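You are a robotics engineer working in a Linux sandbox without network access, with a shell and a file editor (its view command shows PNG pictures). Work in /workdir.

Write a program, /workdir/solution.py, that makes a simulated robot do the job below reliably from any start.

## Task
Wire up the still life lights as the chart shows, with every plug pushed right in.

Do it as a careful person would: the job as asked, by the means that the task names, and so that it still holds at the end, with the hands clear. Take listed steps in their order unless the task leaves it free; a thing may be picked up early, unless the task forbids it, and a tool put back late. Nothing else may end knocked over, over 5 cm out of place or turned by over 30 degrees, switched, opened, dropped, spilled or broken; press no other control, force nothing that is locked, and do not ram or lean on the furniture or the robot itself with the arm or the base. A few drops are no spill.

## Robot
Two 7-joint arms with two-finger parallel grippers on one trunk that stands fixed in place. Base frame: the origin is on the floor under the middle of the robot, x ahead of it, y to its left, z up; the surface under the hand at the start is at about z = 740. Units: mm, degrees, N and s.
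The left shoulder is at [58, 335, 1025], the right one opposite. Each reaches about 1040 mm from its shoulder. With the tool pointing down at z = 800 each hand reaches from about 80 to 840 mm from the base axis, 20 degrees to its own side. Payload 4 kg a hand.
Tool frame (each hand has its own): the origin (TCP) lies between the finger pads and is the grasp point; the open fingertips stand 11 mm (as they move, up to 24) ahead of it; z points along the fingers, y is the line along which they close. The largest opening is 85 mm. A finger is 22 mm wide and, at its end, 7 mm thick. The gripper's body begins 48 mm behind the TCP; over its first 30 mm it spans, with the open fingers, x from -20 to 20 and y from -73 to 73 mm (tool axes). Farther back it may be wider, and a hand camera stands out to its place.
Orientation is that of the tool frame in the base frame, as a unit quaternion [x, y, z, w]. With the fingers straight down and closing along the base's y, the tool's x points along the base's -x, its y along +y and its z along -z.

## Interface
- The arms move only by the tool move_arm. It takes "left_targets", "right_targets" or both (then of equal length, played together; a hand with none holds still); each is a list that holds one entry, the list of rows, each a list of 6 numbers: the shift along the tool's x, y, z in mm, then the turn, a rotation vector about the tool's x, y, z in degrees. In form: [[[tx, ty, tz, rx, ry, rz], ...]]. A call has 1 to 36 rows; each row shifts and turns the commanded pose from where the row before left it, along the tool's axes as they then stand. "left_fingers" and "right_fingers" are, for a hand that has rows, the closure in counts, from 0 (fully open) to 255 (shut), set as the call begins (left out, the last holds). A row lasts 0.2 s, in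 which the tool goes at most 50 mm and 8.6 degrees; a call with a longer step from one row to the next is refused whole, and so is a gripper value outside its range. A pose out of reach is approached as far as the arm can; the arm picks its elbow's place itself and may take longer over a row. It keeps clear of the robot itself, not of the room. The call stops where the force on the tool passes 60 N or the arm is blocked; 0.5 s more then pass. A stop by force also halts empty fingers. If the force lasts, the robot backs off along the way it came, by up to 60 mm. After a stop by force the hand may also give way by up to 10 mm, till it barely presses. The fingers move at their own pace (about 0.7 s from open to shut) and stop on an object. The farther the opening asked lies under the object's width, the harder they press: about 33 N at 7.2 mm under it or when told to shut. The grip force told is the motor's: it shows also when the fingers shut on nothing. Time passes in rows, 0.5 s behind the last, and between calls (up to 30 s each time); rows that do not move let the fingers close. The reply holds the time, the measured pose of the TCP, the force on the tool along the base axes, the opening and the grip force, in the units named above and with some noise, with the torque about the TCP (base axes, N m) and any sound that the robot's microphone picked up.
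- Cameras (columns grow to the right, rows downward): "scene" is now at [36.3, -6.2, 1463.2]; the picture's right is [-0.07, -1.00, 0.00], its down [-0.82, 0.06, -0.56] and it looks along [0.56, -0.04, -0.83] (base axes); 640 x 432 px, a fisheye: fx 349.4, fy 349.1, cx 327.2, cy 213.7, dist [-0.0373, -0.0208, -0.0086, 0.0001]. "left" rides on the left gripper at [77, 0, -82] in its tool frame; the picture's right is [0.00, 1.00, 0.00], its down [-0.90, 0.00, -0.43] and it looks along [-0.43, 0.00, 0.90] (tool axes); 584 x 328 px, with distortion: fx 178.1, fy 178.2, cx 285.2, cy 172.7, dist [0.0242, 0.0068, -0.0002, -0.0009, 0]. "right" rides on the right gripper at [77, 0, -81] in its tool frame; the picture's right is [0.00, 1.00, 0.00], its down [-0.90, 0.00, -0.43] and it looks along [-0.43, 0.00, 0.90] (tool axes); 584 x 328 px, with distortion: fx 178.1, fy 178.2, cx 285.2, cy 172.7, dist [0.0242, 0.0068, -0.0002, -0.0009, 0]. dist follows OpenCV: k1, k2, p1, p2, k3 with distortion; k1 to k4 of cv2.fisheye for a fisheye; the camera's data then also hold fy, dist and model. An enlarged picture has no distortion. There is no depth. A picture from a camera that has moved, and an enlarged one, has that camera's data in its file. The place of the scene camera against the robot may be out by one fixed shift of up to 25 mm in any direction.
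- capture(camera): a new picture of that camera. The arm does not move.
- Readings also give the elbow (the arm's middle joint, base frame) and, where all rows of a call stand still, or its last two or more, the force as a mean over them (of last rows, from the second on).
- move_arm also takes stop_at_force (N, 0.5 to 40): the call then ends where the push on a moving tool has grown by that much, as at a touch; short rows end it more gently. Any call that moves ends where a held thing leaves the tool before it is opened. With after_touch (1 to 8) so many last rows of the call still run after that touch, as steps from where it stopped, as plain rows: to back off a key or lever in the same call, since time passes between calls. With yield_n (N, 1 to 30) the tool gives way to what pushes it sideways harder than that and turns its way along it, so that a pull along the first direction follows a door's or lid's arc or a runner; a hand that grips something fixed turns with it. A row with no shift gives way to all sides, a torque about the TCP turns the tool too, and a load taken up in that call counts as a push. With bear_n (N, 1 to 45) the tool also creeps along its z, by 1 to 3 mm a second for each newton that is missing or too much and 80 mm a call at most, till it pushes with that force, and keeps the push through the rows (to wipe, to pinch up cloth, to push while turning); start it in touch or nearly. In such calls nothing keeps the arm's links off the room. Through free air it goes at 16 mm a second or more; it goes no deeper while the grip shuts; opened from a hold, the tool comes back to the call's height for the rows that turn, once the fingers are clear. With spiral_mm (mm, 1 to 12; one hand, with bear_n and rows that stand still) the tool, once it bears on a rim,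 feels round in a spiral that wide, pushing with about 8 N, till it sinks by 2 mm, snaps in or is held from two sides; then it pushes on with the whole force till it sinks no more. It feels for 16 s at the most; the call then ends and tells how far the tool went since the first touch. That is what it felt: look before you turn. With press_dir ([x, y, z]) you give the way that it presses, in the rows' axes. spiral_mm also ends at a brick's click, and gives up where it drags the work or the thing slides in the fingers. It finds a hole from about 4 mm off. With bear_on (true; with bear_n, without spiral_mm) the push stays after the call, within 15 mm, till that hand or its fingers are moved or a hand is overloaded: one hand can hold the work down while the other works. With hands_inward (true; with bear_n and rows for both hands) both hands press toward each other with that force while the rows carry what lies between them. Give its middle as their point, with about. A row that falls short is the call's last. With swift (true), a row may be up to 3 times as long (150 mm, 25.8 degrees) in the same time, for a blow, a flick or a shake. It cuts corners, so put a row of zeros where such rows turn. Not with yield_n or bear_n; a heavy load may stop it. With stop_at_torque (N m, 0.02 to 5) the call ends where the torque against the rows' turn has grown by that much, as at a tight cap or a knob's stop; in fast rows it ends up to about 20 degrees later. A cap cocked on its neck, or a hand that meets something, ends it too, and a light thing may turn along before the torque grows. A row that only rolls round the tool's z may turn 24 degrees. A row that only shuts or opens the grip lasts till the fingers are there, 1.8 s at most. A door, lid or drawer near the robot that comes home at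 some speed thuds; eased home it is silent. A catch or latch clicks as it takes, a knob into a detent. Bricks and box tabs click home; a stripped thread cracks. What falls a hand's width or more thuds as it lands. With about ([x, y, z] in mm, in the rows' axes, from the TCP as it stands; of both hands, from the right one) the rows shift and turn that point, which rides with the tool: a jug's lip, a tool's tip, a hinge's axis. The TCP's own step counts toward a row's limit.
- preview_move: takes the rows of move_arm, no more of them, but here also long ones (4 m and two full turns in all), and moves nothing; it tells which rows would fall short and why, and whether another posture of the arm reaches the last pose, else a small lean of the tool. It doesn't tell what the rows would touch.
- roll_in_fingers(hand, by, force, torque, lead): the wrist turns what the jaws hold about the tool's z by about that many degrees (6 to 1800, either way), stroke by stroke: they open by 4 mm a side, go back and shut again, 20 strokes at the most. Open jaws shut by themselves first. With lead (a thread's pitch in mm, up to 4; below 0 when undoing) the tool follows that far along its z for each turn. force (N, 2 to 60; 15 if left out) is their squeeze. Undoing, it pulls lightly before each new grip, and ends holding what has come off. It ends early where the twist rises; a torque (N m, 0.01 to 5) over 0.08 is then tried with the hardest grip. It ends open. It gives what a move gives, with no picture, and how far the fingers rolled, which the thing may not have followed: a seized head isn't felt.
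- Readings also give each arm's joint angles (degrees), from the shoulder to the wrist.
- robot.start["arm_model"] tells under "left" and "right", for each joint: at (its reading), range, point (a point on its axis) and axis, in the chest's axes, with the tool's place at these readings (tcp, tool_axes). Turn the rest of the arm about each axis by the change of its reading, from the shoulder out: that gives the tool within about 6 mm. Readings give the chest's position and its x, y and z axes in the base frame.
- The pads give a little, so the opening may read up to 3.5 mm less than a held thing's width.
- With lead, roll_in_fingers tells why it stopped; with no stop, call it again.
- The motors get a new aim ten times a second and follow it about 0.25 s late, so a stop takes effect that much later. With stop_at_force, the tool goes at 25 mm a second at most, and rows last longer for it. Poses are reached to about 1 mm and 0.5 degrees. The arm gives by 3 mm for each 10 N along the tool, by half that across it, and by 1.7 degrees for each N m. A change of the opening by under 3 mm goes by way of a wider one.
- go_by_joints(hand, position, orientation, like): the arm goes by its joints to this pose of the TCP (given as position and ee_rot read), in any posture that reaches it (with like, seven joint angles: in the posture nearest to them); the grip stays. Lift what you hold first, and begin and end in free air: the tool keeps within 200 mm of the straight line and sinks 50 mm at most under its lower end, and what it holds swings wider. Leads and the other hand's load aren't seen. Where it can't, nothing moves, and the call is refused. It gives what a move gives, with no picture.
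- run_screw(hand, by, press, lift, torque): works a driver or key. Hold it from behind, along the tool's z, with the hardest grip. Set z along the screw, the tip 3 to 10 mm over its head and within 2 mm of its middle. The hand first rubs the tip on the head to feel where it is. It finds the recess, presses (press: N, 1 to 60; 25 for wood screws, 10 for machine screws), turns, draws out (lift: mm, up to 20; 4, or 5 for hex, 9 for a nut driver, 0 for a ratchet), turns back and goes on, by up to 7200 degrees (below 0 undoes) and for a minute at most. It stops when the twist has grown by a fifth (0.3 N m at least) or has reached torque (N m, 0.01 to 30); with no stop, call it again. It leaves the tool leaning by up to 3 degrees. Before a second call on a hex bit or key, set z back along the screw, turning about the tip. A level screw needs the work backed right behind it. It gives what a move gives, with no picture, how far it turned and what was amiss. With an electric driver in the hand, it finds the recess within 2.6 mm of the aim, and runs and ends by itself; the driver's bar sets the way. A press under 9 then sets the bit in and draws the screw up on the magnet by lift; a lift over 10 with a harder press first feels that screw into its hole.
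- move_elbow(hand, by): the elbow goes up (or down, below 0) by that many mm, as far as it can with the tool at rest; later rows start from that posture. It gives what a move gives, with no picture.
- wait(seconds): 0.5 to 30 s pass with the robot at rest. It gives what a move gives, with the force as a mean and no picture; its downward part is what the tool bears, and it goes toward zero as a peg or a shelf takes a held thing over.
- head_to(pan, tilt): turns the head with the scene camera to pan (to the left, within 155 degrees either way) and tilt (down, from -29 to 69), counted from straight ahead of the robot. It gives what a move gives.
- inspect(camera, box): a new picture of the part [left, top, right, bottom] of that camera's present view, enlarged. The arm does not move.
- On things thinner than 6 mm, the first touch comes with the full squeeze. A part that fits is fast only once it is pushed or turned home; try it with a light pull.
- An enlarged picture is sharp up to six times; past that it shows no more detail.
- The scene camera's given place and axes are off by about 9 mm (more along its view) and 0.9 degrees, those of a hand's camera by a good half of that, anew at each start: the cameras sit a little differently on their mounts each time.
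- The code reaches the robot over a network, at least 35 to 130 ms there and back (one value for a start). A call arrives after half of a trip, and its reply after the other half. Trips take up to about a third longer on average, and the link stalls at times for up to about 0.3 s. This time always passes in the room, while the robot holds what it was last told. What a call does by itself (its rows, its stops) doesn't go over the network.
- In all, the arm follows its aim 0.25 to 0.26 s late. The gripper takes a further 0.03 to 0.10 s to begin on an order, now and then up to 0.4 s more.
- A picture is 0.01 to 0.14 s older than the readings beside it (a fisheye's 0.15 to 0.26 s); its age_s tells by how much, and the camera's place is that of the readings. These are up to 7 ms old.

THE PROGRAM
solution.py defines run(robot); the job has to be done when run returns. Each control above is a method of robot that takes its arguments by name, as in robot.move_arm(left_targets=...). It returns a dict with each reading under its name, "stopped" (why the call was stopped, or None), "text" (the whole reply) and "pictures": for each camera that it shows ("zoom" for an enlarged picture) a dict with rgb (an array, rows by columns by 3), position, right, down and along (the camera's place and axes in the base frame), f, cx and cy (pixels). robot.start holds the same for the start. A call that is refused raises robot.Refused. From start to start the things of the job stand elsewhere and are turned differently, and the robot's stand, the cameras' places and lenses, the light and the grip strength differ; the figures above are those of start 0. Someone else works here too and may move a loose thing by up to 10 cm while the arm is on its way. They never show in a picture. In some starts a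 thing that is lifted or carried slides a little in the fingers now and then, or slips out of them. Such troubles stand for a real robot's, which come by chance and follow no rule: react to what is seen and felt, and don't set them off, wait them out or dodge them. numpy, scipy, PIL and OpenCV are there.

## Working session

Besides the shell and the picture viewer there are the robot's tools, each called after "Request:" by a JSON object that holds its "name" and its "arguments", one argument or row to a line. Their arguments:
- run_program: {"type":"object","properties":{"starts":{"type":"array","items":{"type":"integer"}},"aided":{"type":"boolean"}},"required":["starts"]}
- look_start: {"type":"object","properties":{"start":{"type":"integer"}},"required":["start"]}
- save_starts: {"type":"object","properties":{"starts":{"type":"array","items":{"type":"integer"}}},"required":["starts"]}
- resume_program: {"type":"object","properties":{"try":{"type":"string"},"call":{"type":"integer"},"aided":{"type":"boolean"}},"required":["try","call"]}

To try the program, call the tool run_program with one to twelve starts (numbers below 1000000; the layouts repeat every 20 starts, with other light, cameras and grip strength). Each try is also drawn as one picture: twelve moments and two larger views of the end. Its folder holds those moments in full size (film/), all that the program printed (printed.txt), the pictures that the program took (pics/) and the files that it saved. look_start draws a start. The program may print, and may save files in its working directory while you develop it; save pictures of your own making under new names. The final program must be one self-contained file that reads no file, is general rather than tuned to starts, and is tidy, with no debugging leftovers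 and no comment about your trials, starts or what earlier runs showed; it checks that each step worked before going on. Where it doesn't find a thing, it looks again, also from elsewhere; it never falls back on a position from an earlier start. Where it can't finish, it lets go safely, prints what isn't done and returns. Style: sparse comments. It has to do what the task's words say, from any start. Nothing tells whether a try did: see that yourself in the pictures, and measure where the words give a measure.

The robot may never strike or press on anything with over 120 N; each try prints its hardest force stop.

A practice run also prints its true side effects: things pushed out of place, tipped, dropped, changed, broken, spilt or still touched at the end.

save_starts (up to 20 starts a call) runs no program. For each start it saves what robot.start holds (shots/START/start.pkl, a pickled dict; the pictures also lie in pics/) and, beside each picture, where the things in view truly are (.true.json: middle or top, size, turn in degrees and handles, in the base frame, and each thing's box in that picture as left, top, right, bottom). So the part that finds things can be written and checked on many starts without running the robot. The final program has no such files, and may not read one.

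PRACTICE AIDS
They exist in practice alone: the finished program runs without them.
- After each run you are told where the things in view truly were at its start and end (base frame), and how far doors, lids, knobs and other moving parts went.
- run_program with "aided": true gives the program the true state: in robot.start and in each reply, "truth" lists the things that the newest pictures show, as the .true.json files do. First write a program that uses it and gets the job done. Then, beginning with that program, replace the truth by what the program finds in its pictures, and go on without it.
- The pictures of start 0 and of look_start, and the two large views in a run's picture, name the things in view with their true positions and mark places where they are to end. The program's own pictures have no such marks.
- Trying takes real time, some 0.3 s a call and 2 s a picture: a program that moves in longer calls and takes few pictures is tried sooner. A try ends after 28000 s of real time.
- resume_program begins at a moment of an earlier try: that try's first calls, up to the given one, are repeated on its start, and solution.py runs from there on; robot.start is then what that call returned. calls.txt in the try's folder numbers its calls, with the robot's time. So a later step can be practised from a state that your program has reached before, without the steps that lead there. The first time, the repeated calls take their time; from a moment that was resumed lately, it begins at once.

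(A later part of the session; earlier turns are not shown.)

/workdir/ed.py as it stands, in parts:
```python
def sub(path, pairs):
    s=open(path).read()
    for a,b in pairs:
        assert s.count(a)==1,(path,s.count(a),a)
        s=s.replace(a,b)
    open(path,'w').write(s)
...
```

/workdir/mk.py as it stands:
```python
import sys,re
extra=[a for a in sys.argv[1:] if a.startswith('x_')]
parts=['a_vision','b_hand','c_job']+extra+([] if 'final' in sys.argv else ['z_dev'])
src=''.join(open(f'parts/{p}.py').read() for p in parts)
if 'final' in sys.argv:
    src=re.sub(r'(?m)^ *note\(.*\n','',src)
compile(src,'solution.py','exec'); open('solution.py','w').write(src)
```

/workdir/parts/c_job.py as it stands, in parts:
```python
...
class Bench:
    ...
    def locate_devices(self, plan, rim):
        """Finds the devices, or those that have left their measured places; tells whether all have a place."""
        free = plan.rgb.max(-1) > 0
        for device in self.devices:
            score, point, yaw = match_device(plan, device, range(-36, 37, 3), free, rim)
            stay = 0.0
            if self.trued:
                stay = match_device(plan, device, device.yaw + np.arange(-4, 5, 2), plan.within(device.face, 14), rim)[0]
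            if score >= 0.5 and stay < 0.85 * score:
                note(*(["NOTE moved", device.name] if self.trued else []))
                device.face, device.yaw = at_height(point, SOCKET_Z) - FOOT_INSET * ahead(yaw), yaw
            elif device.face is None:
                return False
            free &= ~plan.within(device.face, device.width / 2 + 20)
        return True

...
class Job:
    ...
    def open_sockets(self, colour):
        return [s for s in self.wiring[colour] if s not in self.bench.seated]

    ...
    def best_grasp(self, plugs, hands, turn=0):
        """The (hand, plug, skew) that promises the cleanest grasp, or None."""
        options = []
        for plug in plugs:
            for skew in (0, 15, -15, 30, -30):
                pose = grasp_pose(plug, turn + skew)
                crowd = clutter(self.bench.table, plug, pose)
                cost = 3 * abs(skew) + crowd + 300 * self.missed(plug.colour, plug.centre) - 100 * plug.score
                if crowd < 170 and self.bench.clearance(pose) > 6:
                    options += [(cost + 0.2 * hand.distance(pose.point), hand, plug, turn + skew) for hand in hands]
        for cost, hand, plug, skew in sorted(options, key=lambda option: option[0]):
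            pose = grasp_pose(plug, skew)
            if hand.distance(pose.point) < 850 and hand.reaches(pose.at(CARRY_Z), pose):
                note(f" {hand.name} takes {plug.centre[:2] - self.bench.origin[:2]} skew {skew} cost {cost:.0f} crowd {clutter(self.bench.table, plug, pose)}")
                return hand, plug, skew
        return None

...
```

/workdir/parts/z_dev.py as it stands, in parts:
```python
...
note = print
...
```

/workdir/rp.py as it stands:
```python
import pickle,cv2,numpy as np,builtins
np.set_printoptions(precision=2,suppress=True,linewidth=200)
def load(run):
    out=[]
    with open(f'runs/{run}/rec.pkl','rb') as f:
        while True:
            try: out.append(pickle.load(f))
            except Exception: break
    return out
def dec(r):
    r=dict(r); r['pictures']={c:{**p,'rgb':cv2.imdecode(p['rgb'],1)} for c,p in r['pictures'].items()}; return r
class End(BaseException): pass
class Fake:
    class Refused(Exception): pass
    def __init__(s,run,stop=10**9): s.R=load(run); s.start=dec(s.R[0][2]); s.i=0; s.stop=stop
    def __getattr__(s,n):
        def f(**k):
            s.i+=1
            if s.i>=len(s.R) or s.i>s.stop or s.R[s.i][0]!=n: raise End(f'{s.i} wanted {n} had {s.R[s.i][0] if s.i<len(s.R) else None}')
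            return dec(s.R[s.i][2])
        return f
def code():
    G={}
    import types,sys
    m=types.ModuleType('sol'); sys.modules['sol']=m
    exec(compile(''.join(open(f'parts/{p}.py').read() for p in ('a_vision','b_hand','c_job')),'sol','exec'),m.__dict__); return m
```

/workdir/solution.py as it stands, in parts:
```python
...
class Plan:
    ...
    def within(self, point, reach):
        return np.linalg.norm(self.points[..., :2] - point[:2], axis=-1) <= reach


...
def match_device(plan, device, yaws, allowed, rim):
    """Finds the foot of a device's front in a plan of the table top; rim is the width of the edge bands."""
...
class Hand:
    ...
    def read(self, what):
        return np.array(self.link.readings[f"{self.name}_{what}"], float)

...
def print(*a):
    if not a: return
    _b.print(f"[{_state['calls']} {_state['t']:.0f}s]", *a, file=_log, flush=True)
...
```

```bash
cd /workdir && cat parts/a_vision.py
```

```text
"""Wires up the still life lights, one plug at a time, guided by the scene and hand cameras."""
from collections import Counter, defaultdict
from dataclasses import dataclass, field, replace
from itertools import product

import cv2
import numpy as np
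from scipy import ndimage
from scipy.optimize import least_squares
from scipy.spatial.transform import Rotation

TABLE_Z = 740.0
SOCKET_Z = TABLE_Z + 40
PLUG_RADIUS, PLUG_HALF, PIN = 6.5, 13.0, 10.0
PLUG_Z = TABLE_Z + PLUG_RADIUS
FOOT_INSET = 3.5
UP = np.array([0.0, 0.0, 1.0])
CONTRAST = {"black": (-1, 0, 0), "white": (0, 0, 1), "yellow": (0, 1, -0.6), "green": (-0.8, 1, 0)}
COLOURS = tuple(CONTRAST)


def ahead(yaw, pitch=0.0):
    a, b = np.radians([yaw, pitch])
    return np.array([np.cos(a) * np.cos(b), np.sin(a) * np.cos(b), np.sin(b)])


def wrap(angle):
    return (angle + 180) % 360 - 180


def at_height(point, z):
    return np.array([point[0], point[1], z], float)


def gap(a, b):
    return float(np.hypot(a[0] - b[0], a[1] - b[1]))


def ramp(x, zero, one):
    return np.clip((x - zero) / (one - zero), 0, 1)


@dataclass(eq=False)
class Device:
    """A box with sockets; face is the middle of its front at socket height, yaw points into it."""
    name: str
    colour: str
    width: float
    depth: float
    height: float
    sockets: dict
    face: np.ndarray = None
    yaw: float = 0.0

    def socket(self, name):
        return self.face + self.sockets[name] * ahead(self.yaw + 90)

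    def pin(self, name, place, yaw):
        """Sets the device so that this socket is at that place."""
        self.face, self.yaw = place - self.sockets[name] * ahead(yaw + 90), yaw


@dataclass(eq=False)
class Plug:
    """centre is the middle of the plug's body; yaw and pitch give the way its pin points."""
    colour: str
    centre: np.ndarray
    yaw: float
    pitch: float = 0.0
    score: float = 0.0

    @property
    def axis(self):
        return ahead(self.yaw, self.pitch)


# ---------------------------------------------------------------- pictures

def table_tone(rgb):
    """Log colour of the table: the commonest warm tone in the picture."""
    tones = np.log(rgb.reshape(-1, 3)[::7] + 6.0)
    chroma = tones[:, [0, 2]] - tones[:, [1]]
    keep = (chroma[:, 0] > 0.08) & (chroma[:, 1] < -0.08) & (tones[:, 1] > 3.7)
    for reach in (0.15, 0.07, 0.04):
        if not keep.any():
            return np.median(tones, 0)
        keep &= np.linalg.norm(chroma - np.median(chroma[keep], 0), axis=1) < reach
    return np.median(tones[keep] if keep.any() else tones, 0)


def shade(rgb, tone, colour):
    """How surely each pixel has that colour (0 to 1), judged against the table's tone."""
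    rel = np.log(rgb + 6.0) - tone.astype(np.float32)
    red, blue, light = rel[..., 0] - rel[..., 1], rel[..., 2] - rel[..., 1], rel.mean(-1)
    cool = blue - red
    neutral = ramp(cool, 0.08, 0.24) * ramp(cool, 0.85, 0.7) * ramp(red, -0.45, -0.35)
    masks = {
        "table": lambda: ramp(np.hypot(red, blue), 0.17, 0.08),
        "green": lambda: ramp(red, -0.2, -0.55) * ramp(blue, 0.15, 0.0),
        "yellow": lambda: ramp(blue, -0.25, -0.6) * ramp(red, 0.16, 0.06) * ramp(red, -0.45, -0.3),
        "white": lambda: neutral * ramp(light, -0.05, 0.25),
        "black": lambda: neutral * ramp(light, -0.15, -0.4),
        "grey": lambda: neutral * ramp(light, 0.35, 0.15),
        "red": lambda: ramp(red, 0.2, 0.5),
        "blue": lambda: ramp(cool, 0.55, 0.9) * ramp(blue, 0.2, 0.35),
        "cream": lambda: ramp(cool, 0.06, 0.16) * ramp(cool, 0.38, 0.3) * ramp(light, -0.3, 0.0),
    }
    return masks[colour]() * (rgb.max(-1) > 0)


class View:
    """A picture and its camera; fix is the mount's error (shift in mm, turn in degrees)."""

    def __init__(self, picture, fix=np.zeros(6), tone=None):
        self.picture = picture
        axes = Rotation.from_matrix(np.array([picture[k] for k in ("right", "down", "along")]).T)
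        self.origin = np.asarray(picture["position"]) + axes.apply(np.array(fix[:3]))
        self.axes = (axes * Rotation.from_rotvec(fix[3:], degrees=True)).as_matrix()
        self.f, self.middle = picture["f"], np.array([picture["cx"], picture["cy"]])
        self.tone = tone
        self.rgb = picture["rgb"].astype(np.float32) + 0.5
        self.masked = self.rgb.copy()

    def blank(self, points):
        """Marks the convex hull of these points as unseen."""
        hull = cv2.convexHull(np.clip(self.pixel(points), -9000, 9000).astype(np.int32))
        cv2.fillConvexPoly(self.masked, hull, (np.nan,) * 3)

    def pixel(self, points):
        v = (np.asarray(points) - self.origin) @ self.axes
        xy = v[..., :2] / np.maximum(v[..., 2:], 1e-3)
        if self.picture.get("model") == "fisheye":
            r = np.linalg.norm(xy, axis=-1, keepdims=True) + 1e-9
            t = np.arctan(r)
            xy = xy / r * t * np.polyval([*self.picture["dist"][::-1], 1], t * t)
        return self.middle + self.f * xy

    def hit(self, pixel, z):
        ray = self.axes @ np.append((pixel - self.middle) / self.f, 1)
        return self.origin + ray * (z - self.origin[2]) / ray[2]

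    def colours_at(self, pixels, masked=False):
        u, v = np.moveaxis(np.clip(pixels, -50, 5000).astype(np.float32), -1, 0)
        image = self.masked if masked else self.rgb
        return np.nan_to_num(cv2.remap(image, u, v, cv2.INTER_LINEAR, borderValue=(np.nan,) * 3))

    def sample(self, points, masked=True):
        return self.colours_at(self.pixel(points), masked)

    def px_per_mm(self, point):
        return self.f / ((point - self.origin) @ self.axes[:, 2])


class Plan:
    """Views redrawn as seen from straight above at height z; rows run along x, columns along y."""

    def __init__(self, views, low, high, z, step):
        self.low, self.step, self.tone = at_height(low, z), step, views[0].tone
        xs, ys = (np.arange(low[i], high[i], step) for i in (0, 1))
        self.points = np.stack(np.broadcast_arrays(xs[:, None], ys[None], z), -1)
        self.rgb = views[0].sample(self.points)
        for view in views[1:]:
            self.rgb = np.where(self.rgb.max(-1, keepdims=True) > 0, self.rgb, view.sample(self.points))
        self.masks = {}

    def mask(self, colour):
        if colour not in self.masks:
            mask = shade(self.rgb, self.tone, colour).astype(np.float32)
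            if colour == "black":  # fills the highlight along a plug
                mask = ndimage.grey_closing(mask, size=2 * int(2.3 / self.step) + 1)
            self.masks[colour] = mask
        return self.masks[colour]

    def room(self, colour, allowed):
        """The distance to the nearest lead of another colour."""
        others = np.max([self.mask(c) for c in COLOURS if c != colour], 0) > 0.6
        own = ndimage.binary_dilation(self.mask(colour) > 0.6, iterations=int(3 / self.step))
        return ndimage.distance_transform_edt(~(others & ~own & allowed)) * self.step

    def value(self, image, points):
        index = (np.asarray(points)[..., :2] - self.low[:2]) / self.step
        return ndimage.map_coordinates(image, np.moveaxis(index, -1, 0), order=1)

    def match(self, image, patches, yaws, allowed):
        """Best (score, point, yaw) of a pattern of weighted patches (back, front, right, left, weight)."""
        if not allowed.any():
            return -1.0, None, 0.0
        n = int(max(np.hypot(max(map(abs, p[:2])), max(map(abs, p[2:4]))) for p in patches) / self.step) + 1
        rows, columns = np.nonzero(allowed)
        crop = np.s_[max(rows.min() - n, 0):rows.max() + n + 1, max(columns.min() - n, 0):columns.max() + n + 1]
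        x, y = np.mgrid[-n:n + 1, -n:n + 1] * self.step
        best = -1.0, None, 0.0
        for yaw in yaws:
            c, s = ahead(yaw)[:2]
            u, w = x * c + y * s, y * c - x * s
            kernel = np.zeros(u.shape, np.float32)
            for back, front, right, left, weight in patches:
                depth = np.minimum(np.minimum(u - back, front - u), np.minimum(w - right, left - w))
                inside = np.clip(depth / self.step + 0.5, 0, 1)
                kernel += weight * inside / inside.sum()
            score = cv2.filter2D(image[crop], -1, kernel, borderType=cv2.BORDER_CONSTANT)
            score[~allowed[crop]] = -1
            peak = np.unravel_index(score.argmax(), score.shape)
            if score[peak] > best[0]:
                best = float(score[peak]), self.points[crop][peak], float(yaw)
        return best

    def within(self, point, reach):
        return np.linalg.norm(self.points[..., :2] - point[:2], axis=-1) <= reach


def mirrored(back, front, inner, outer, weight):
    return [(back, front, inner, outer, weight / 2), (back, front, -outer, -inner, weight / 2)]


def match_device(plan, device, yaws, allowed, rim):
    """Finds the foot of a device's front in a plan of the table top; rim is the width of the edge bands."""
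    half = device.width / 2
    patches = [(0, rim, -half, half, 0.2), (-rim, 0, -half, half, -0.2),
               (rim, 25, -half + 12, half - 12, 0.15),
               *mirrored(1, 6, half - 9, half - 1, 0.15), *mirrored(1, 6, half + 2, half + 10, -0.3)]
    return plan.match(plan.mask(device.colour) - plan.mask("table"), patches, yaws, allowed)


def find_ring(view, near, yaw, sideways, upward, least=0.7):
    """Pixel of the socket's ring on an upright face, or None."""
    step = 0.2
    up, side = (np.arange(-r - 5.6, r + 5.7, step) for r in (upward, sideways))
    points = near + up[:, None, None] * UP + side[None, :, None] * ahead(yaw + 90)
    grey = np.sqrt(view.sample(points, masked=False).mean(-1)).astype(np.float32)
    r = np.hypot(*np.mgrid[-27:28, -27:28]) * step
    blur = np.hypot(0.15, 0.75 / view.px_per_mm(near)) / step
    disc, ring = (ndimage.gaussian_filter(m.astype(np.float32), blur) for m in (r < 3.2, (r >= 3.2) & (r < 3.75)))
    score = np.max([cv2.matchTemplate(grey, k * ring - disc, cv2.TM_CCOEFF_NORMED) for k in (-0.5, 1, 3, 10)], 0)
    i, j = np.unravel_index(score.argmax(), score.shape)
    return view.pixel(points[i + 27, j + 27]) if score[i, j] > least else None


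def find_plugs(plan, colour, allowed, slack):
    """Plugs of a colour in a plan, best first; slack allows for the outline's growth in a slanted view."""
    mask = plan.mask(colour)
    patches = [*mirrored(-12, 12, 3.5, 6, 1.0), *mirrored(-12, 12, 7.5 + slack, 10.5 + slack, -0.7),
               *mirrored(14 + slack, 18 + slack, 3.5, 7, -0.3), (25, 33, -4, 4, -0.25),
               (-30, -14, -2, 2, 0.3), *mirrored(-22 - slack, -15 - slack, 5, 8, -0.2)]
    thick = ndimage.gaussian_filter(mask, 3 / plan.step) > 0.65
    labels, count = ndimage.label(thick & allowed)
    plugs = []
    for label in range(1, count + 1):
        blob = labels == label
        if not 20 < blob.sum() * plan.step ** 2 < 2500:
            continue
        blob = ndimage.binary_dilation(blob, iterations=int(3 / plan.step))
        for _ in range(2):
            score, point, yaw = plan.match(mask, patches, range(-180, 180, 10), blob)
            if score < 0.7:
                break
            score, point, yaw = plan.match(mask, patches, yaw + np.arange(-6, 7, 2), plan.within(point, 3))
            if all(gap(point, p.centre) > 12 for p in plugs):
                plugs.append(Plug(colour, point, wrap(yaw), score=score))
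            offset = plan.points - point
            blob &= (np.abs(offset @ ahead(yaw)) > 24) | (np.abs(offset @ ahead(yaw + 90)) > 11)
    return sorted(plugs, key=lambda p: -p.score)


def find_stretch(plan, colour, allowed):
    """(point, yaw) of a straight piece of cable with room for the fingers on both sides, or None."""
    patches = [(-10, 10, -1.2, 1.2, 1.0), *mirrored(-14, 14, 6, 19, -3.0)]
    score, point, yaw = plan.match(plan.mask(colour), patches, range(-90, 90, 10), allowed)
    return (point, yaw) if score > 0.5 else None


def body_outline(view, pose):
    """Corners and outward normals of the outline of a plug's body at pose (x, y, z, yaw, pitch)."""
    axis, side = ahead(pose[3], pose[4]), ahead(pose[3] + 90)
    turn = np.linspace(0, 2 * np.pi, 24, endpoint=False)[:, None]
    rim = PLUG_RADIUS * (np.cos(turn) * side + np.sin(turn) * np.cross(axis, side))
    pixels = view.pixel(pose[:3] + np.vstack([rim + PLUG_HALF * axis, rim - PLUG_HALF * axis]))
    corners = pixels[cv2.convexHull(pixels.astype(np.float32), returnPoints=False)[:, 0]]
    edges = np.roll(corners, -1, 0) - corners
    normals = edges[:, ::-1] * [1, -1] / np.linalg.norm(edges, axis=1, keepdims=True)
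    return corners, normals


def outline_edges(view, colour, pose, reach):
    """Pixels where the plug's colour ends, sought across the expected outline."""
    corners, normals = body_outline(view, pose)
    lengths = np.linalg.norm(np.roll(corners, -1, 0) - corners, axis=1)
    ends = np.cumsum(lengths)
    along = np.linspace(0, ends[-1], 90, endpoint=False)
    k = np.searchsorted(ends, along, side="right")
    starts = corners[k] + normals[k, ::-1] * [-1, 1] * (along - ends[k] + lengths[k])[:, None]
    scale = view.px_per_mm(pose[:3])
    offsets = np.arange(-reach - 1, reach + 1.01, 0.1) * scale
    rgb = view.colours_at(starts[:, None] + offsets[None, :, None] * normals[k][:, None])
    own = shade(rgb, view.tone, colour)
    tint = rgb / np.exp(view.tone) @ CONTRAST[colour]
    fall = -ndimage.gaussian_filter1d(tint, 3, axis=1, order=1)[:, 10:-10]
    fall *= (own[:, :-20] - own[:, 20:]) > 0.4
    side = ahead(pose[3] + 90)
    slant = side @ (view.origin - pose[:3]) / (view.origin[2] - pose[2])
    if colour == "black" and abs(slant) > 0.08:  # the near flank merges with its shadow
        near = view.pixel(pose[:3] + np.sign(slant) * side) - view.pixel(pose[:3])
        fall[normals[k] @ near > 0.5 * np.linalg.norm(near)] = 0
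    best = fall.argmax(1)
    return (starts + offsets[best + 10, None] * normals[k])[fall.max(1) > 0]


def fit_plug(views, plug, give):
    """Fits the body's outline in all views; give is how freely height and pitch may change. Returns plug, misfit."""
    start = np.array([*plug.centre, plug.yaw, plug.pitch, 0])
    pose, freedom = start.copy(), np.array([20, 20, give, 40, 3 * give, 1])
    for reach in (3.5, 2.5, 1.5):
        edges = [outline_edges(view, plug.colour, pose, reach) for view in views]
        if min(map(len, edges)) < 20:
            return plug, np.inf

        def misfit(p):
            out = [(p - start) / freedom]
            for view, points in zip(views, edges):
                corners, normals = body_outline(view, p)
                out.append((points @ normals.T - (corners * normals).sum(1)).max(1) / view.px_per_mm(p[:3]) - p[5])
            return np.concatenate(out)

        fit = least_squares(misfit, pose, loss="soft_l1", f_scale=0.25, x_scale=[1, 1, 1, 4, 4, 1], max_nfev=25)
        pose = fit.x
    return Plug(plug.colour, pose[:3], wrap(pose[3]), pose[4], plug.score), float(np.median(np.abs(fit.fun[6:])))


def sight_front(view, device, reach):
    """The device as its outline shows it in a hand view, near its last place; or None."""
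    span = device.width / 2 + reach + 15
    plan = Plan([view], device.face[:2] - [reach + 60, span], device.face[:2] + [reach + 60, span], TABLE_Z, 1.0)
    foot = device.face + FOOT_INSET * ahead(device.yaw)
    score, point, yaw = match_device(plan, device, device.yaw + np.arange(-18, 19, 3), plan.within(foot, reach), 4)
    if score < 0.45:
        return None
    _, point, yaw = match_device(plan, device, yaw + np.arange(-2.5, 2.6, 0.5), plan.within(point, min(reach, 4)), 2)
    return replace(device, face=at_height(point, SOCKET_Z) - FOOT_INSET * ahead(yaw), yaw=yaw)


def find_rings(view, device, names, sideways, upward):
    rings = {name: find_ring(view, device.socket(name), device.yaw, sideways, upward) for name in names}
    return {name: pixel for name, pixel in rings.items() if pixel is not None}


def fit_mount(sightings, device):
    """The hand camera's mounting error and the device's place that explain all ring sightings best."""
    def misfit(x):
        out = [x[:6] / [30, 30, 30, 4, 4, 4]]
        for picture, rings in sightings:
            view = View(picture, x[:6])
            for name, pixel in rings.items():
                socket = at_height(x[6:8], SOCKET_Z) + device.sockets[name] * ahead(x[8] + 90)
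                out.append(view.pixel(socket) - pixel)
        return np.concatenate(out)

    fit = least_squares(misfit, [0] * 6 + [*device.face[:2], device.yaw], loss="soft_l1", f_scale=0.5)
    return fit.x[:6], at_height(fit.x[6:8], SOCKET_Z), fit.x[8], float(np.percentile(np.abs(fit.fun[6:]), 85))


# ---------------------------------------------------------------- the chart

# where each socket is drawn, as a share of the way from the red lamp's box to the blue one's
CHART_PLACES = {"RED": 0, "OUT": 0.225, "IN": 0.44, "1": 0.556, "2": 0.672, "3": 0.788, "BLUE": 1, "CREAM": 1.195}
INKS = {"black": (0.25, 0.25, 0.27), "white": (0.8, 0.8, 0.8), "yellow": (0.9, 0.75, 0.25), "green": (0.3, 0.58, 0.36)}


def box_middles(mask):
    labels, _ = ndimage.label(ndimage.binary_closing(mask, iterations=4))
    boxes = [box for box in ndimage.find_objects(labels) if all(20 < s.stop - s.start < 80 for s in box)]
    return [np.array([(s.start + s.stop) / 2 for s in box]) for box in boxes]


def wire_colours(rgb, red, blue):
    """The colour of the wire under each socket of the chart."""
    right = blue - red
    down = np.array([right[1], -right[0]])
    shares = np.arange(-0.05, 1.25, 0.002)
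    points = red + shares[:, None, None] * right + np.linspace(0.16, 0.18, 5)[:, None] * down
    line = np.stack([ndimage.map_coordinates(rgb[..., c], points.T, order=1).mean(0) for c in range(3)], -1)
    line = ndimage.uniform_filter1d(line, 8, axis=0) / (np.percentile(line, 70, axis=0) + 1)
    colours = {}
    for socket, share in CHART_PLACES.items():
        window = line[np.abs(shares - share) < 0.04]
        ink = window[window.min(1).argmin()]
        colours[socket] = min(INKS, key=lambda colour: np.linalg.norm(ink - INKS[colour]))
    return colours


def read_chart(view, middle):
    """The two sockets that each lead joins on an upright chart near that point, or None."""
    down, right = np.mgrid[-130:150, -400:400]
    rgb = view.sample(middle - np.stack([0 * down, right, down], -1))
    r, g, b = np.moveaxis((rgb + 4) / (np.percentile(rgb, 85, axis=(0, 1)) + 4), -1, 0)
    for red in box_middles(r > 1.8 * g):
        for blue in box_middles(b > 1.5 * r):
            if blue[1] - red[1] > 150:
                colours = wire_colours(rgb, red, blue)
                wiring = {c: [socket for socket in colours if colours[socket] == c] for c in COLOURS}
                if all(len(sockets) == 2 for sockets in wiring.values()):
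                    return wiring
    return None
```

```bash
cd /workdir && cat > parts/x_back.py <<'EOF'


# ---- force the backward grasp (development only)
_F = Counter()
_best = Job.best_grasp
def _back(self, plugs, hands, turn=0):
    if plugs and turn == 0:
        key = (plugs[0].colour, len(self.open_sockets(plugs[0].colour)))
        if (key[1] == 1 or key == ("green", 2)) and _F[key] < 2:
            _F[key] += 1; note("NOTE inject: no forward grasp"); return None
    return _best(self, plugs, hands, turn)
Job.best_grasp = _back
EOF
python mk.py x_back; cat sm.py; cat chk.py
```

```text
import sys,re,glob
for d in sorted(glob.glob(f'runs/{sys.argv[1]}_start*')):
    L=open(d+'/log.txt').read().split('\n')
    ev=[]
    for l in L:
        m=re.match(r'\[(\d+) (\d+)s\] +(.*)',l)
        if not m:
            if l.strip(): ev.append(l.strip()[:100])
            continue
        t=m[3]
        if re.search(r'TROUBLE|Looking again|aside|pop|thud|reach|refused|left the|blocked|Traceback|TUG|SEARCH|not done|Not done|NOTE',t): ev.append(f'[{m[1]}]'+re.sub(r' +',' ',t)[:95])
    last=[l for l in L if l][-1]
    print(d[5:],'|',' ; '.join(ev),'|',last[:14],'OK' if "8 of 8" in last else last[14:90])
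# final seating from the truth of an aided run
from rp import *
import sys,glob
WANT={'yellow':('RED','1'),'black':('OUT','IN'),'green':('2','CREAM'),'white':('3','BLUE')}
def ah(a): return np.array([np.cos(np.radians(a)),np.sin(np.radians(a))])
for d in sorted(sum([glob.glob(f'runs/{a}*') for a in sys.argv[1:]],[])):
    R=load(d[5:]); first={}; last={}; plugs={}
    for n,k,r in R:
        T=r.get('truth') or []
        for t in T:
            if not t['name'].endswith(('plug','lead')): first.setdefault(t['name'],t); last[t['name']]=t
        for c in WANT:
            P=[t for t in T if t['name']==c+' plug']
            if len(P)==2: plugs[c]=P
    S={}
    for name,off,socks in (('lamp dimmer',50,{'IN':75,'1':25,'2':-25,'3':-75}),('battery pack',50,{'OUT':0}),('red spotlight',65,{'RED':0}),('blue spotlight',65,{'BLUE':0}),('cream spotlight',65,{'CREAM':0})):
        t=last[name]; y=t['yaw']+90
        for s,w in socks.items(): S[s]=(np.array(t['centre'][:2])-off*ah(y)+w*ah(y+90),y)
    out=[]
    for c,ss in WANT.items():
        for s in ss:
            p=min(plugs[c],key=lambda t:np.linalg.norm(t['centre'][:2]-S[s][0])); v=S[s][0]-p['centre'][:2]
            out.append(f"{s[:2]} {v@ah(S[s][1])-13:.1f}")
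    mv=max((np.linalg.norm(np.subtract(last[n]['centre'],first[n]['centre'])),n) for n in last if 'centre' in last[n])
    tn=max((abs((last[n]['yaw']-first[n]['yaw']+180)%360-180),n) for n in last if 'yaw' in last[n])
    print(d[5:],' '.join(out),f'| moved {mv[0]:.0f} {mv[1]}, turned {tn[0]:.0f} {tn[1]}')
```

Request:
{"name": "run_program", "arguments": {
  "starts": [97,81,88,93],
  "aided": true
}}

```text
start 97: the program ran to its end; ended at 957 s after 568 calls; force stops 0; side effects: none; picture: runs/025_start97/film.png
truly, at the start (base frame, mm): green lead middle [511.0, 239.0, 744.0]; green plug middle [586.0, 317.0, 747.0], turned -59.0 degrees; green plug middle [617.0, 275.0, 746.0], turned -57.0 degrees; white lead middle [499.0, 240.0, 744.0]; white plug middle [602.0, 199.0, 747.0], turned -125.0 degrees; white plug middle [571.0, 156.0, 747.0], turned -128.0 degrees; black lead middle [474.0, 15.0, 742.0]; black plug middle [582.0, 34.0, 746.0], turned -93.0 degrees; black plug middle [580.0, -16.0, 746.0], turned -93.0 degrees; yellow lead middle [502.0, -273.0, 742.0]; yellow plug middle [596.0, -216.0, 746.0], turned -72.0 degrees; yellow plug middle [611.0, -263.0, 746.0], turned -72.0 degrees; cream spotlight middle [749.0, -240.0, 807.0], turned -90.0 degrees; blue spotlight middle [750.0, -135.0, 807.0], turned -90.0 degrees; battery pack middle [732.0, 232.0, 782.0], turned -89.0 degrees; red spotlight middle [746.0, 353.0, 807.0], turned -90.0 degrees
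truly, at the end (base frame, mm): green lead middle [569.0, -96.0, 764.0]; green plug middle [656.0, 35.0, 780.0], turned 83.0 degrees; green plug middle [671.0, -240.0, 781.0], turned -91.0 degrees; white lead middle [554.0, -71.0, 761.0]; white plug middle [671.0, -130.0, 780.0], turned 91.0 degrees; white plug middle [650.0, -15.0, 780.0], turned 84.0 degrees; black lead middle [560.0, 186.0, 758.0]; black plug middle [669.0, 231.0, 780.0], turned -89.0 degrees; black plug middle [667.0, 135.0, 780.0], turned -97.0 degrees; yellow lead middle [573.0, 240.0, 769.0]; yellow plug middle [661.0, 85.0, 780.0], turned -97.0 degrees; yellow plug middle [670.0, 360.0, 780.0], turned 91.0 degrees

start 81: the program ran to its end; ended at 846 s after 507 calls; force stops 0; side effects: none; picture: runs/025_start81/film.png
truly, at the start (base frame, mm): green lead middle [415.0, 307.0, 742.0]; green plug middle [513.0, 358.0, 746.0], turned -75.0 degrees; green plug middle [525.0, 310.0, 746.0], turned -75.0 degrees; white lead middle [435.0, 129.0, 742.0]; white plug middle [531.0, 182.0, 746.0], turned -74.0 degrees; white plug middle [545.0, 134.0, 746.0], turned -74.0 degrees; black lead middle [456.0, -105.0, 742.0]; black plug middle [559.0, -72.0, 746.0], turned -85.0 degrees; black plug middle [564.0, -121.0, 746.0], turned -84.0 degrees; yellow lead middle [386.0, -188.0, 741.0]; yellow plug middle [490.0, -135.0, 746.0], turned -71.0 degrees; yellow plug middle [494.0, -189.0, 746.0], turned -78.0 degrees; blue spotlight middle [699.0, -119.0, 807.0], turned -88.0 degrees; cream spotlight middle [698.0, -230.0, 807.0], turned -93.0 degrees; battery pack middle [672.0, 230.0, 782.0], turned -99.0 degrees
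truly, at the end (base frame, mm): green lead middle [519.0, -96.0, 758.0]; green plug middle [621.0, 25.0, 780.0], turned -89.0 degrees; green plug middle [620.0, -226.0, 781.0], turned -93.0 degrees; white lead middle [513.0, -73.0, 755.0]; white plug middle [621.0, -25.0, 779.0], turned -90.0 degrees; white plug middle [619.0, -118.0, 780.0], turned -87.0 degrees; black lead middle [543.0, 219.0, 768.0]; black plug middle [621.0, 125.0, 780.0], turned -90.0 degrees; black plug middle [610.0, 240.0, 780.0], turned -98.0 degrees; yellow lead middle [528.0, 228.0, 769.0]; yellow plug middle [621.0, 75.0, 779.0], turned -91.0 degrees; yellow plug middle [620.0, 356.0, 780.0], turned 89.0 degrees

start 88: the program ran to its end; ended at 950 s after 563 calls; force stops 0; side effects: none; picture: runs/025_start88/film.png
truly, at the start (base frame, mm): green lead middle [247.0, 162.0, 732.0]; green plug middle [339.0, 211.0, 746.0], turned -69.0 degrees; green plug middle [365.0, 159.0, 746.0], turned -88.0 degrees; white lead middle [357.0, 123.0, 742.0]; white plug middle [468.0, 108.0, 746.0], turned -110.0 degrees; white plug middle [450.0, 62.0, 746.0], turned -115.0 degrees; black lead middle [308.0, -87.0, 742.0]; black plug middle [418.0, -91.0, 746.0], turned -105.0 degrees; black plug middle [405.0, -139.0, 746.0], turned -105.0 degrees; yellow lead middle [361.0, -251.0, 742.0]; yellow plug middle [468.0, -223.0, 746.0], turned -89.0 degrees; yellow plug middle [469.0, -273.0, 746.0], turned -89.0 degrees; battery pack middle [566.0, 135.0, 782.0], turned -87.0 degrees; red spotlight middle [596.0, 253.0, 807.0], turned -90.0 degrees; cream spotlight middle [599.0, -340.0, 807.0], turned -90.0 degrees; blue spotlight middle [600.0, -234.0, 807.0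], turned -90.0 degrees
truly, at the end (base frame, mm): green lead middle [416.0, -221.0, 768.0]; green plug middle [522.0, -341.0, 780.0], turned 91.0 degrees; green plug middle [499.0, -69.0, 780.0], turned -91.0 degrees; white lead middle [401.0, -174.0, 756.0]; white plug middle [499.0, -119.0, 780.0], turned -92.0 degrees; white plug middle [520.0, -230.0, 780.0], turned -90.0 degrees; black lead middle [396.0, 82.0, 754.0]; black plug middle [503.0, 132.0, 779.0], turned -87.0 degrees; black plug middle [504.0, 31.0, 780.0], turned -92.0 degrees; yellow lead middle [415.0, 122.0, 758.0]; yellow plug middle [521.0, 261.0, 779.0], turned -91.0 degrees; yellow plug middle [503.0, -19.0, 780.0], turned -92.0 degrees

start 93: the program ran to its end; ended at 920 s after 524 calls; force stops 0; side effects: none; picture: runs/025_start93/film.png
truly, at the start (base frame, mm): green lead middle [341.0, 220.0, 742.0]; green plug middle [447.0, 253.0, 746.0], turned -86.0 degrees; green plug middle [450.0, 203.0, 746.0], turned -87.0 degrees; white lead middle [318.0, 162.0, 744.0]; white plug middle [427.0, 146.0, 747.0], turned -111.0 degrees; white plug middle [409.0, 99.0, 746.0], turned -109.0 degrees; black lead middle [348.0, 2.0, 742.0]; black plug middle [454.0, -28.0, 746.0], turned -119.0 degrees; black plug middle [430.0, -72.0, 746.0], turned -119.0 degrees; yellow lead middle [322.0, -178.0, 742.0]; yellow plug middle [432.0, -180.0, 746.0], turned -104.0 degrees; yellow plug middle [420.0, -228.0, 746.0], turned -104.0 degrees; battery pack middle [565.0, 222.0, 782.0], turned -89.0 degrees; red spotlight middle [589.0, 345.0, 807.0], turned -89.0 degrees; lamp dimmer middle [585.0, 50.0, 777.0], turned -90.0 degrees; blue spotlight middle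 [600.0, -135.0, 807.0], turned -90.0 degrees
truly, at the end (base frame, mm): green lead middle [422.0, -103.0, 759.0]; green plug middle [521.0, -241.0, 780.0], turned 89.0 degrees; green plug middle [521.0, 24.0, 779.0], turned 91.0 degrees; white lead middle [415.0, -78.0, 755.0]; white plug middle [521.0, -25.0, 780.0], turned -90.0 degrees; white plug middle [522.0, -130.0, 780.0], turned -89.0 degrees; black lead middle [434.0, 197.0, 766.0]; black plug middle [522.0, 125.0, 780.0], turned -90.0 degrees; black plug middle [502.0, 221.0, 780.0], turned -88.0 degrees; yellow lead middle [423.0, 218.0, 768.0]; yellow plug middle [520.0, 75.0, 780.0], turned -90.0 degrees; yellow plug middle [515.0, 351.0, 780.0], turned 91.0 degrees
```

```bash
cd /workdir && python sm.py 025; python chk.py 025; grep -h -E "takes .* skew (1[5-9]|2)[0-9]" -A6 runs/025_start*/log.txt | head -120
```

```text
025_start81 | [130]NOTE inject: no forward grasp ; [130]NOTE inject: no forward grasp ; [146]aside at [-130. -153. 6.5] ; [188]NOTE inject: no forward grasp ; [188]NOTE inject: no forward grasp ; [202]aside at [-160.4 313. 6.5] ; [248]NOTE inject: no forward grasp ; [248]NOTE inject: no forward grasp ; [261]aside at [-130. -261.5 6.5] ; [338]NOTE inject: no forward grasp ; [338]NOTE inject: no forward grasp ; [353]aside at [-170.4 178. 6.5] ; [430]NOTE inject: no forward grasp ; [430]NOTE inject: no forward grasp ; [445]aside at [-170.2 333.5 6.5] | [507 846s] 8 o OK
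025_start88 | [134]NOTE inject: no forward grasp ; [134]NOTE inject: no forward grasp ; [148]aside at [-120.8 -270.6 6.5] ; [194]NOTE inject: no forward grasp ; [194]NOTE inject: no forward grasp ; [208]aside at [-220.8 265.5 6.5] ; [257]NOTE inject: no forward grasp ; [257]NOTE inject: no forward grasp ; [271]aside at [-200.5 -306.6 6.5] ; [354]NOTE inject: no forward grasp ; [354]NOTE inject: no forward grasp ; [370]aside at [-149.2 198.9 6.5] ; [437]Looking again: the yellow plug did not snap into 1. ; [439]aside at [-109.3 15.9 6.5] ; [487]NOTE inject: no forward grasp ; [487]NOTE inject: no forward grasp ; [501]aside at [-148.7 308.1 6.5] | [563 950s] 8 o OK
025_start93 | [135]NOTE inject: no forward grasp ; [135]NOTE inject: no forward grasp ; [151]aside at [-130. -221.4 6.5] ; [191]NOTE inject: no forward grasp ; [191]NOTE inject: no forward grasp ; [191]TUG green near [-81. 200. 6.5] ; [254]NOTE inject: no forward grasp ; [254]NOTE inject: no forward grasp ; [270]aside at [-130. -316.9 6.5] ; [350]NOTE inject: no forward grasp ; [350]NOTE inject: no forward grasp ; [364]aside at [-186. 179.2 6.5] ; [443]NOTE inject: no forward grasp ; [443]NOTE inject: no forward grasp ; [457]aside at [-199.4 333.4 6.5] ; [480]> left hand out of reach, approached as far as the arm can: row 4 (row 4: joint 4 at its end (1 | [524 920s] 8 o OK
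025_start97 | [130]NOTE inject: no forward grasp ; [130]NOTE inject: no forward grasp ; [132]NOTE unplug 3 ; [140]> heard: pop ; [144]> heard: thud ; [148]aside at [-97.7 -74.7 6.5] ; [233]NOTE inject: no forward grasp ; [233]NOTE inject: no forward grasp ; [247]aside at [-141.6 5.9 6.5] ; [297]NOTE inject: no forward grasp ; [297]NOTE inject: no forward grasp ; [312]aside at [-161. -317.5 6.5] ; [388]> right hand out of reach, approached as far as the arm can: row 2 (row 2: joint 4 at its end ( ; [395]NOTE inject: no forward grasp ; [395]NOTE inject: no forward grasp ; [409]aside at [-141.2 157.1 6.5] ; [488]NOTE inject: no forward grasp ; [488]NOTE inject: no forward grasp ; [504]aside at [-161.2 320.6 6.5] | [568 957s] 8 o OK
025_start81 RE -3.0 1 1.0 OU -0.2 IN 1.0 2 1.0 CR 0.1 3 1.0 BL 1.9 | moved 0 wiring chart, turned 0 wiring chart
025_start88 RE -2.9 1 -0.1 OU 0.1 IN 0.7 2 2.2 CR -1.0 3 0.4 BL 2.0 | moved 1 lamp dimmer, turned 1 red spotlight
025_start93 RE -4.1 1 2.0 OU 0.0 IN 0.0 2 1.0 CR 0.0 3 1.0 BL 0.0 | moved 0 wiring chart, turned 1 cream spotlight
025_start97 RE -1.9 1 1.6 OU 0.0 IN 1.7 2 0.4 CR 0.0 3 0.3 BL 1.0 | moved 3 lamp dimmer, turned 2 lamp dimmer
[131 223s]  right takes [-116. -162.] skew 180 cost -26 crowd 0.0
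[136 236s]   plug [-118.5 -155.7    6.4] yaw -55.8 pitch 2.4 misfit 0.07
[143 246s]   grasp off [ 0.7 -1.  -0.3] force [-0.3 -0.1 -0.1] width 12.7
[146 252s]   aside at [-130.  -153.     6.5]
[155 270s] CONNECT white
[155 270s]  white plugs [(array([-120., -164.]), -18, 1.29)]
[158 270s]  right takes [-120. -164.] skew 0 cost -29 crowd 0.0
--
[189 314s]  left takes [-124.  310.] skew 210 cost 59 crowd 6.0
[194 326s]   plug [-120.7  307.5    5.5] yaw 15.2 pitch 3.8 misfit 0.08
[199 334s]   grasp off [-1.  -0.3  0.4] force [-0.5 -0.2  1.7] width 12.7
[202 339s]   aside at [-160.4  313.     6.5]
[211 354s] BRING green
[213 354s]  green plugs [(array([-167.,  313.]), 4, 1.29), (array([-111.,  262.]), 12, 1.28)]
[214 354s]  left takes [-167.  313.] skew 0 cost -49 crowd 0.0
--
[249 419s]  right takes [-108. -275.] skew 180 cost -21 crowd 12.0
[254 432s]   plug [-111.4 -267.5    5.8] yaw -67.6 pitch 2.1 misfit 0.07
[258 438s]   grasp off [ 1.5  0.4 -0.2] force [0.  0.4 0. ] width 13.0
[261 444s]   aside at [-130.  -261.5    6.5]
[270 460s] CONNECT green
[270 460s]  green plugs [(array([-127., -267.]), -52, 1.29)]
[273 460s]  right takes [-127. -267.] skew 0 cost -37 crowd 0.0
--
[339 571s]  left takes [-153.  198.] skew 180 cost -22 crowd 11.0
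[344 585s]   plug [-150.3  195.1    6.5] yaw 59.5 pitch 8.2 misfit 0.19
[350 594s]   grasp off [ 0.3 -0.4  0.4] force [0.3 0.4 0. ] width 12.9
[353 600s]   aside at [-170.4  178.     6.5]
[355 605s]     > stopped in row 10 (left hand): the force on the tool changed by as much as was asked; the commanded pose now lies on the row's lin
[362 616s] CONNECT black
[362 616s]  black plugs [(array([-167.,  175.]), 50, 1.16)]
--
[431 729s]  left takes [-130.  331.] skew 180 cost -28 crowd 7.0
[436 743s]   plug [-124.1  326.5    6. ] yaw 74.0 pitch 1.9 misfit 0.07
[442 752s]   grasp off [0.3 0.8 0.5] force [ 0.4 -0.7  0.5] width 12.9
[445 757s]   aside at [-170.2  333.5    6.5]
[454 773s] CONNECT yellow
[454 773s]  yellow plugs [(array([-174.,  333.]), 44, 1.26)]
[457 773s]  left takes [-174.  333.] skew 0 cost -47 crowd 0.0
--
[135 240s]  right takes [-200. -257.] skew 180 cost -74 crowd 0.0
[140 254s]   plug [-200.5 -257.1    6. ] yaw -93.3 pitch 2.1 misfit 0.08
[145 262s]   grasp off [ 0.2  2.1 -0.5] force [-0.3  0.5  0. ] width 12.6
[148 268s]   aside at [-120.8 -270.6    6.5]
[150 275s]     > stopped in row 12 (right hand): the force on the tool changed by as much as was asked; the commanded pose now lies on the row's li
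[157 288s] CONNECT white
[157 288s]  white plugs [(array([-108., -259.]), -48, 1.29)]
--
[195 339s]  left takes [-187.  261.] skew 180 cost -51 crowd 14.0
[200 351s]   plug [-187.3  259.1    6. ] yaw 46.6 pitch 2.4 misfit 0.07
[204 358s]     > stopped in row 7 (left hand): the force on the tool changed by as much as was asked; the commanded pose now lies on the row's line
[205 359s]   grasp off [ 0.8  1.7 -1. ] force [0.1 0.6 1.9] width 13.0
[208 365s]   aside at [-220.8  265.5    6.5]
[217 381s] BRING green
[219 381s]  green plugs [(array([-220.,  275.]), 6, 1.29), (array([-130.,  234.]), 12, 1.28)]
--
[258 448s]  right takes [-122. -305.] skew 180 cost -38 crowd 20.0
[263 462s]   plug [-123.1 -305.6    6.8] yaw -75.6 pitch 1.8 misfit 0.06
[268 470s]   grasp off [-1.1 -1.5  0. ] force [-0.1 -0.2  0.2] width 12.8
[271 476s]   aside at [-200.5 -306.6    6.5]
[280 492s] CONNECT green
[280 492s]  green plugs [(array([-194., -300.]), -48, 1.27)]
[283 492s]  right takes [-194. -300.] skew 0 cost -71 crowd 0.0
--
[355 610s]  left takes [-115.  199.] skew 180 cost -30 crowd 15.0
[360 623s]   plug [-117.5  193.2    5.9] yaw 55.2 pitch 3.0 misfit 0.15
[367 634s]   grasp off [ 0.   0.6 -0.8] force [-0.1 -0.3  0.1] width 12.5
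[370 640s]   aside at [-149.2  198.9    6.5]
[372 646s]     > stopped in row 12 (left hand): the force on the tool changed by as much as was asked; the commanded pose now lies on the row's lin
[379 655s] CONNECT black
[379 655s]  black plugs [(array([-138.,  201.]), 34, 1.2)]
--
[488 831s]  left takes [-112.  272.] skew 180 cost -47 crowd 6.0
[493 844s]   plug [-111.5  270.1    6.2] yaw 65.3 pitch 1.7 misfit 0.08
[498 852s]   grasp off [-0.4  1.3 -0.6] force [-0.1  0.   0.8] width 13.0
[501 858s]   aside at [-148.7  308.1    6.5]
[510 873s] CONNECT yellow
[510 873s]  yellow plugs [(array([-149.,  303.]), 56, 1.29)]
[513 873s]  left takes [-149.  303.] skew 0 cost -62 crowd 0.0
--
[136 241s]  right takes [-129. -201.] skew 180 cost -51 crowd 0.0
[141 255s]   plug [-130.8 -203.4    6.5] yaw -69.9 pitch 2.3 misfit 0.06
[148 266s]   grasp off [1.1 0.1 0.5] force [0.9 0.1 0.8] width 12.9
[151 272s]   aside at [-130.  -221.4    6.5]
[153 278s]     > stopped in row 12 (right hand): the force on the tool changed by as much as was asked; the commanded pose now lies on the row's li
[160 289s] CONNECT white
[160 289s]  white plugs [(array([-116., -223.]), -52, 1.3)]
--
[255 455s]  right takes [-124. -270.] skew 180 cost -34 crowd 21.0
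[260 470s]   plug [-125.5 -272.     5.5] yaw -72.9 pitch 1.9 misfit 0.06
[267 480s]   grasp off [ 0.8  1.  -0.6] force [0.2 0.2 1. ] width 12.6
[270 486s]   aside at [-130.  -316.9    6.5]
[272 493s]     > stopped in row 12 (right hand): the force on the tool changed by as much as was asked; the commanded pose now lies on the row's li
[279 504s] CONNECT green
[279 504s]  green plugs [(array([-124., -302.]), -60, 1.28)]
--
[351 626s]  left takes [-156.  184.] skew 180 cost -42 crowd 11.0
[356 640s]   plug [-162.2  182.2    6.9] yaw 66.9 pitch 1.2 misfit 0.10
[361 648s]   grasp off [ 1.5  0.4 -0.2] force [0.3 0.7 0.9] width 12.8
[364 654s]   aside at [-186.   179.2    6.5]
[366 660s]     > stopped in row 12 (left hand): the force on the tool changed by as much as was asked; the commanded pose now lies on the row's lin
[373 670s] CONNECT black
[373 670s]  black plugs [(array([-169.,  179.]), 56, 1.19)]
--
[444 791s]  left takes [-147.  326.] skew 180 cost -47 crowd 15.0
[449 806s]   plug [-151.6  327.9    7.4] yaw 93.7 pitch 1.7 misfit 0.10
[454 814s]   grasp off [-0.6 -0.4  0.1] force [ 0.7  0.  -0.3] width 12.8
[457 819s]   aside at [-199.4  333.4    6.5]
[466 836s] CONNECT yellow
[466 836s]  yellow plugs [(array([-190.,  329.]), 44, 1.29)]
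[469 836s]  left takes [-190.  329.] skew 0 cost -72 crowd 0.0
--
[234 394s]  right takes [-206.  -66.] skew 180 cost 2 crowd 21.0
[238 404s]   plug [-205.3  -63.8    9.1] yaw 7.0 pitch 10.5 misfit 0.10
[244 414s]   grasp off [-0.7 -0.2 -0.4] force [ 0.1 -1.1 -0.2] width 12.5
[247 420s]   aside at [-141.6    5.9    6.5]
[249 425s]     > stopped in row 11 (right hand): the force on the tool changed by as much as was asked; the commanded pose now lies on the row's li
[256 436s] BRING green
[258 436s]  green plugs [(array([-204.,    1.]), -12, 1.29)]
--
```

```bash
cd /workdir && python - <<'EOF'
from ed import *
import inspect; print(inspect.getsource(sub))
EOF
sed -i 's/        for cost, hand, plug, skew in sorted(options/        for _, hand, plug, skew in sorted(options/; s/ skew {skew} cost {cost:.0f} crowd/ skew {skew} crowd/' parts/c_job.py
python mk.py final; wc solution.py; awk 'length>120{print FILENAME": "FNR": "length}' solution.py; grep -n -E "note|open\(|pickle|truth|TODO|print\(" solution.py
cat > lint.py <<'EOF'
import ast,sys,re
src=open('solution.py').read(); T=ast.parse(src)
# unused locals / arguments
for f in ast.walk(T):
    if isinstance(f,ast.FunctionDef):
        st={n.id for n in ast.walk(f) if isinstance(n,ast.Name) and isinstance(n.ctx,ast.Store)}|{a.arg for a in f.args.args}
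        ld={n.id for n in ast.walk(f) if isinstance(n,ast.Name) and isinstance(n.ctx,ast.Load)}
        u=st-ld-{'_','self'}
        if u: print('unused in',f.name,u)
names=[n.name for n in ast.walk(T) if isinstance(n,(ast.FunctionDef,ast.ClassDef))]
names+=[t.id for n in T.body if isinstance(n,ast.Assign) for x in n.targets for t in ast.walk(x) if isinstance(t,ast.Name)]
names+=[a.asname or a.name for n in T.body if isinstance(n,(ast.Import,ast.ImportFrom)) for a in n.names]
names+=[n.attr for n in ast.walk(T) if isinstance(n,ast.Attribute) and isinstance(n.ctx,ast.Store)]
for n in sorted(set(names)):
    if len(re.findall(r'\b'+n+r'\b',src))<2: print('unused name',n)
EOF
python lint.py
```

```text
def sub(path, pairs):
    s=open(path).read()
    for a,b in pairs:
        assert s.count(a)==1,(path,s.count(a),a)
        s=s.replace(a,b)
    open(path,'w').write(s)

 1366  7514 65235 solution.py
solution.py: 737: 121
1345:                print(f"Looking again: {trouble}.")
1354:                    print(f"Not done: the {colour} lead is not plugged into {socket}.")
1356:                    print(f"Not done: the {colour} plug may be loose in {socket}.")
1357:        print(f"{len(self.bench.seated)} of {len(self.bench.owner)} plugs are in.")
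1365:        print(f"Not done: {trouble}.")
```

```bash
cd /workdir && python - <<'EOF'
from ed import *
sub('parts/c_job.py',[("""            stay = 0.0
            if self.trued:
                stay = match_device(plan, device, device.yaw + np.arange(-4, 5, 2), plan.within(device.face, 14), rim)[0]
""","""            stay = 0.0
            if self.trued:
                yaws = device.yaw + np.arange(-4, 5, 2)
                stay = match_device(plan, device, yaws, plan.within(device.face, 14), rim)[0]
""")])
EOF
python mk.py final; python lint.py; awk 'length>120{print FILENAME": "FNR": "length}' solution.py; cp solution.py final_026.py; mkdir -p old/parts_026 && cp parts/*.py old/parts_026/; df -h /workdir | tail -1
```

```text
/dev/vda        252G  3.5G   78G   5% /
```

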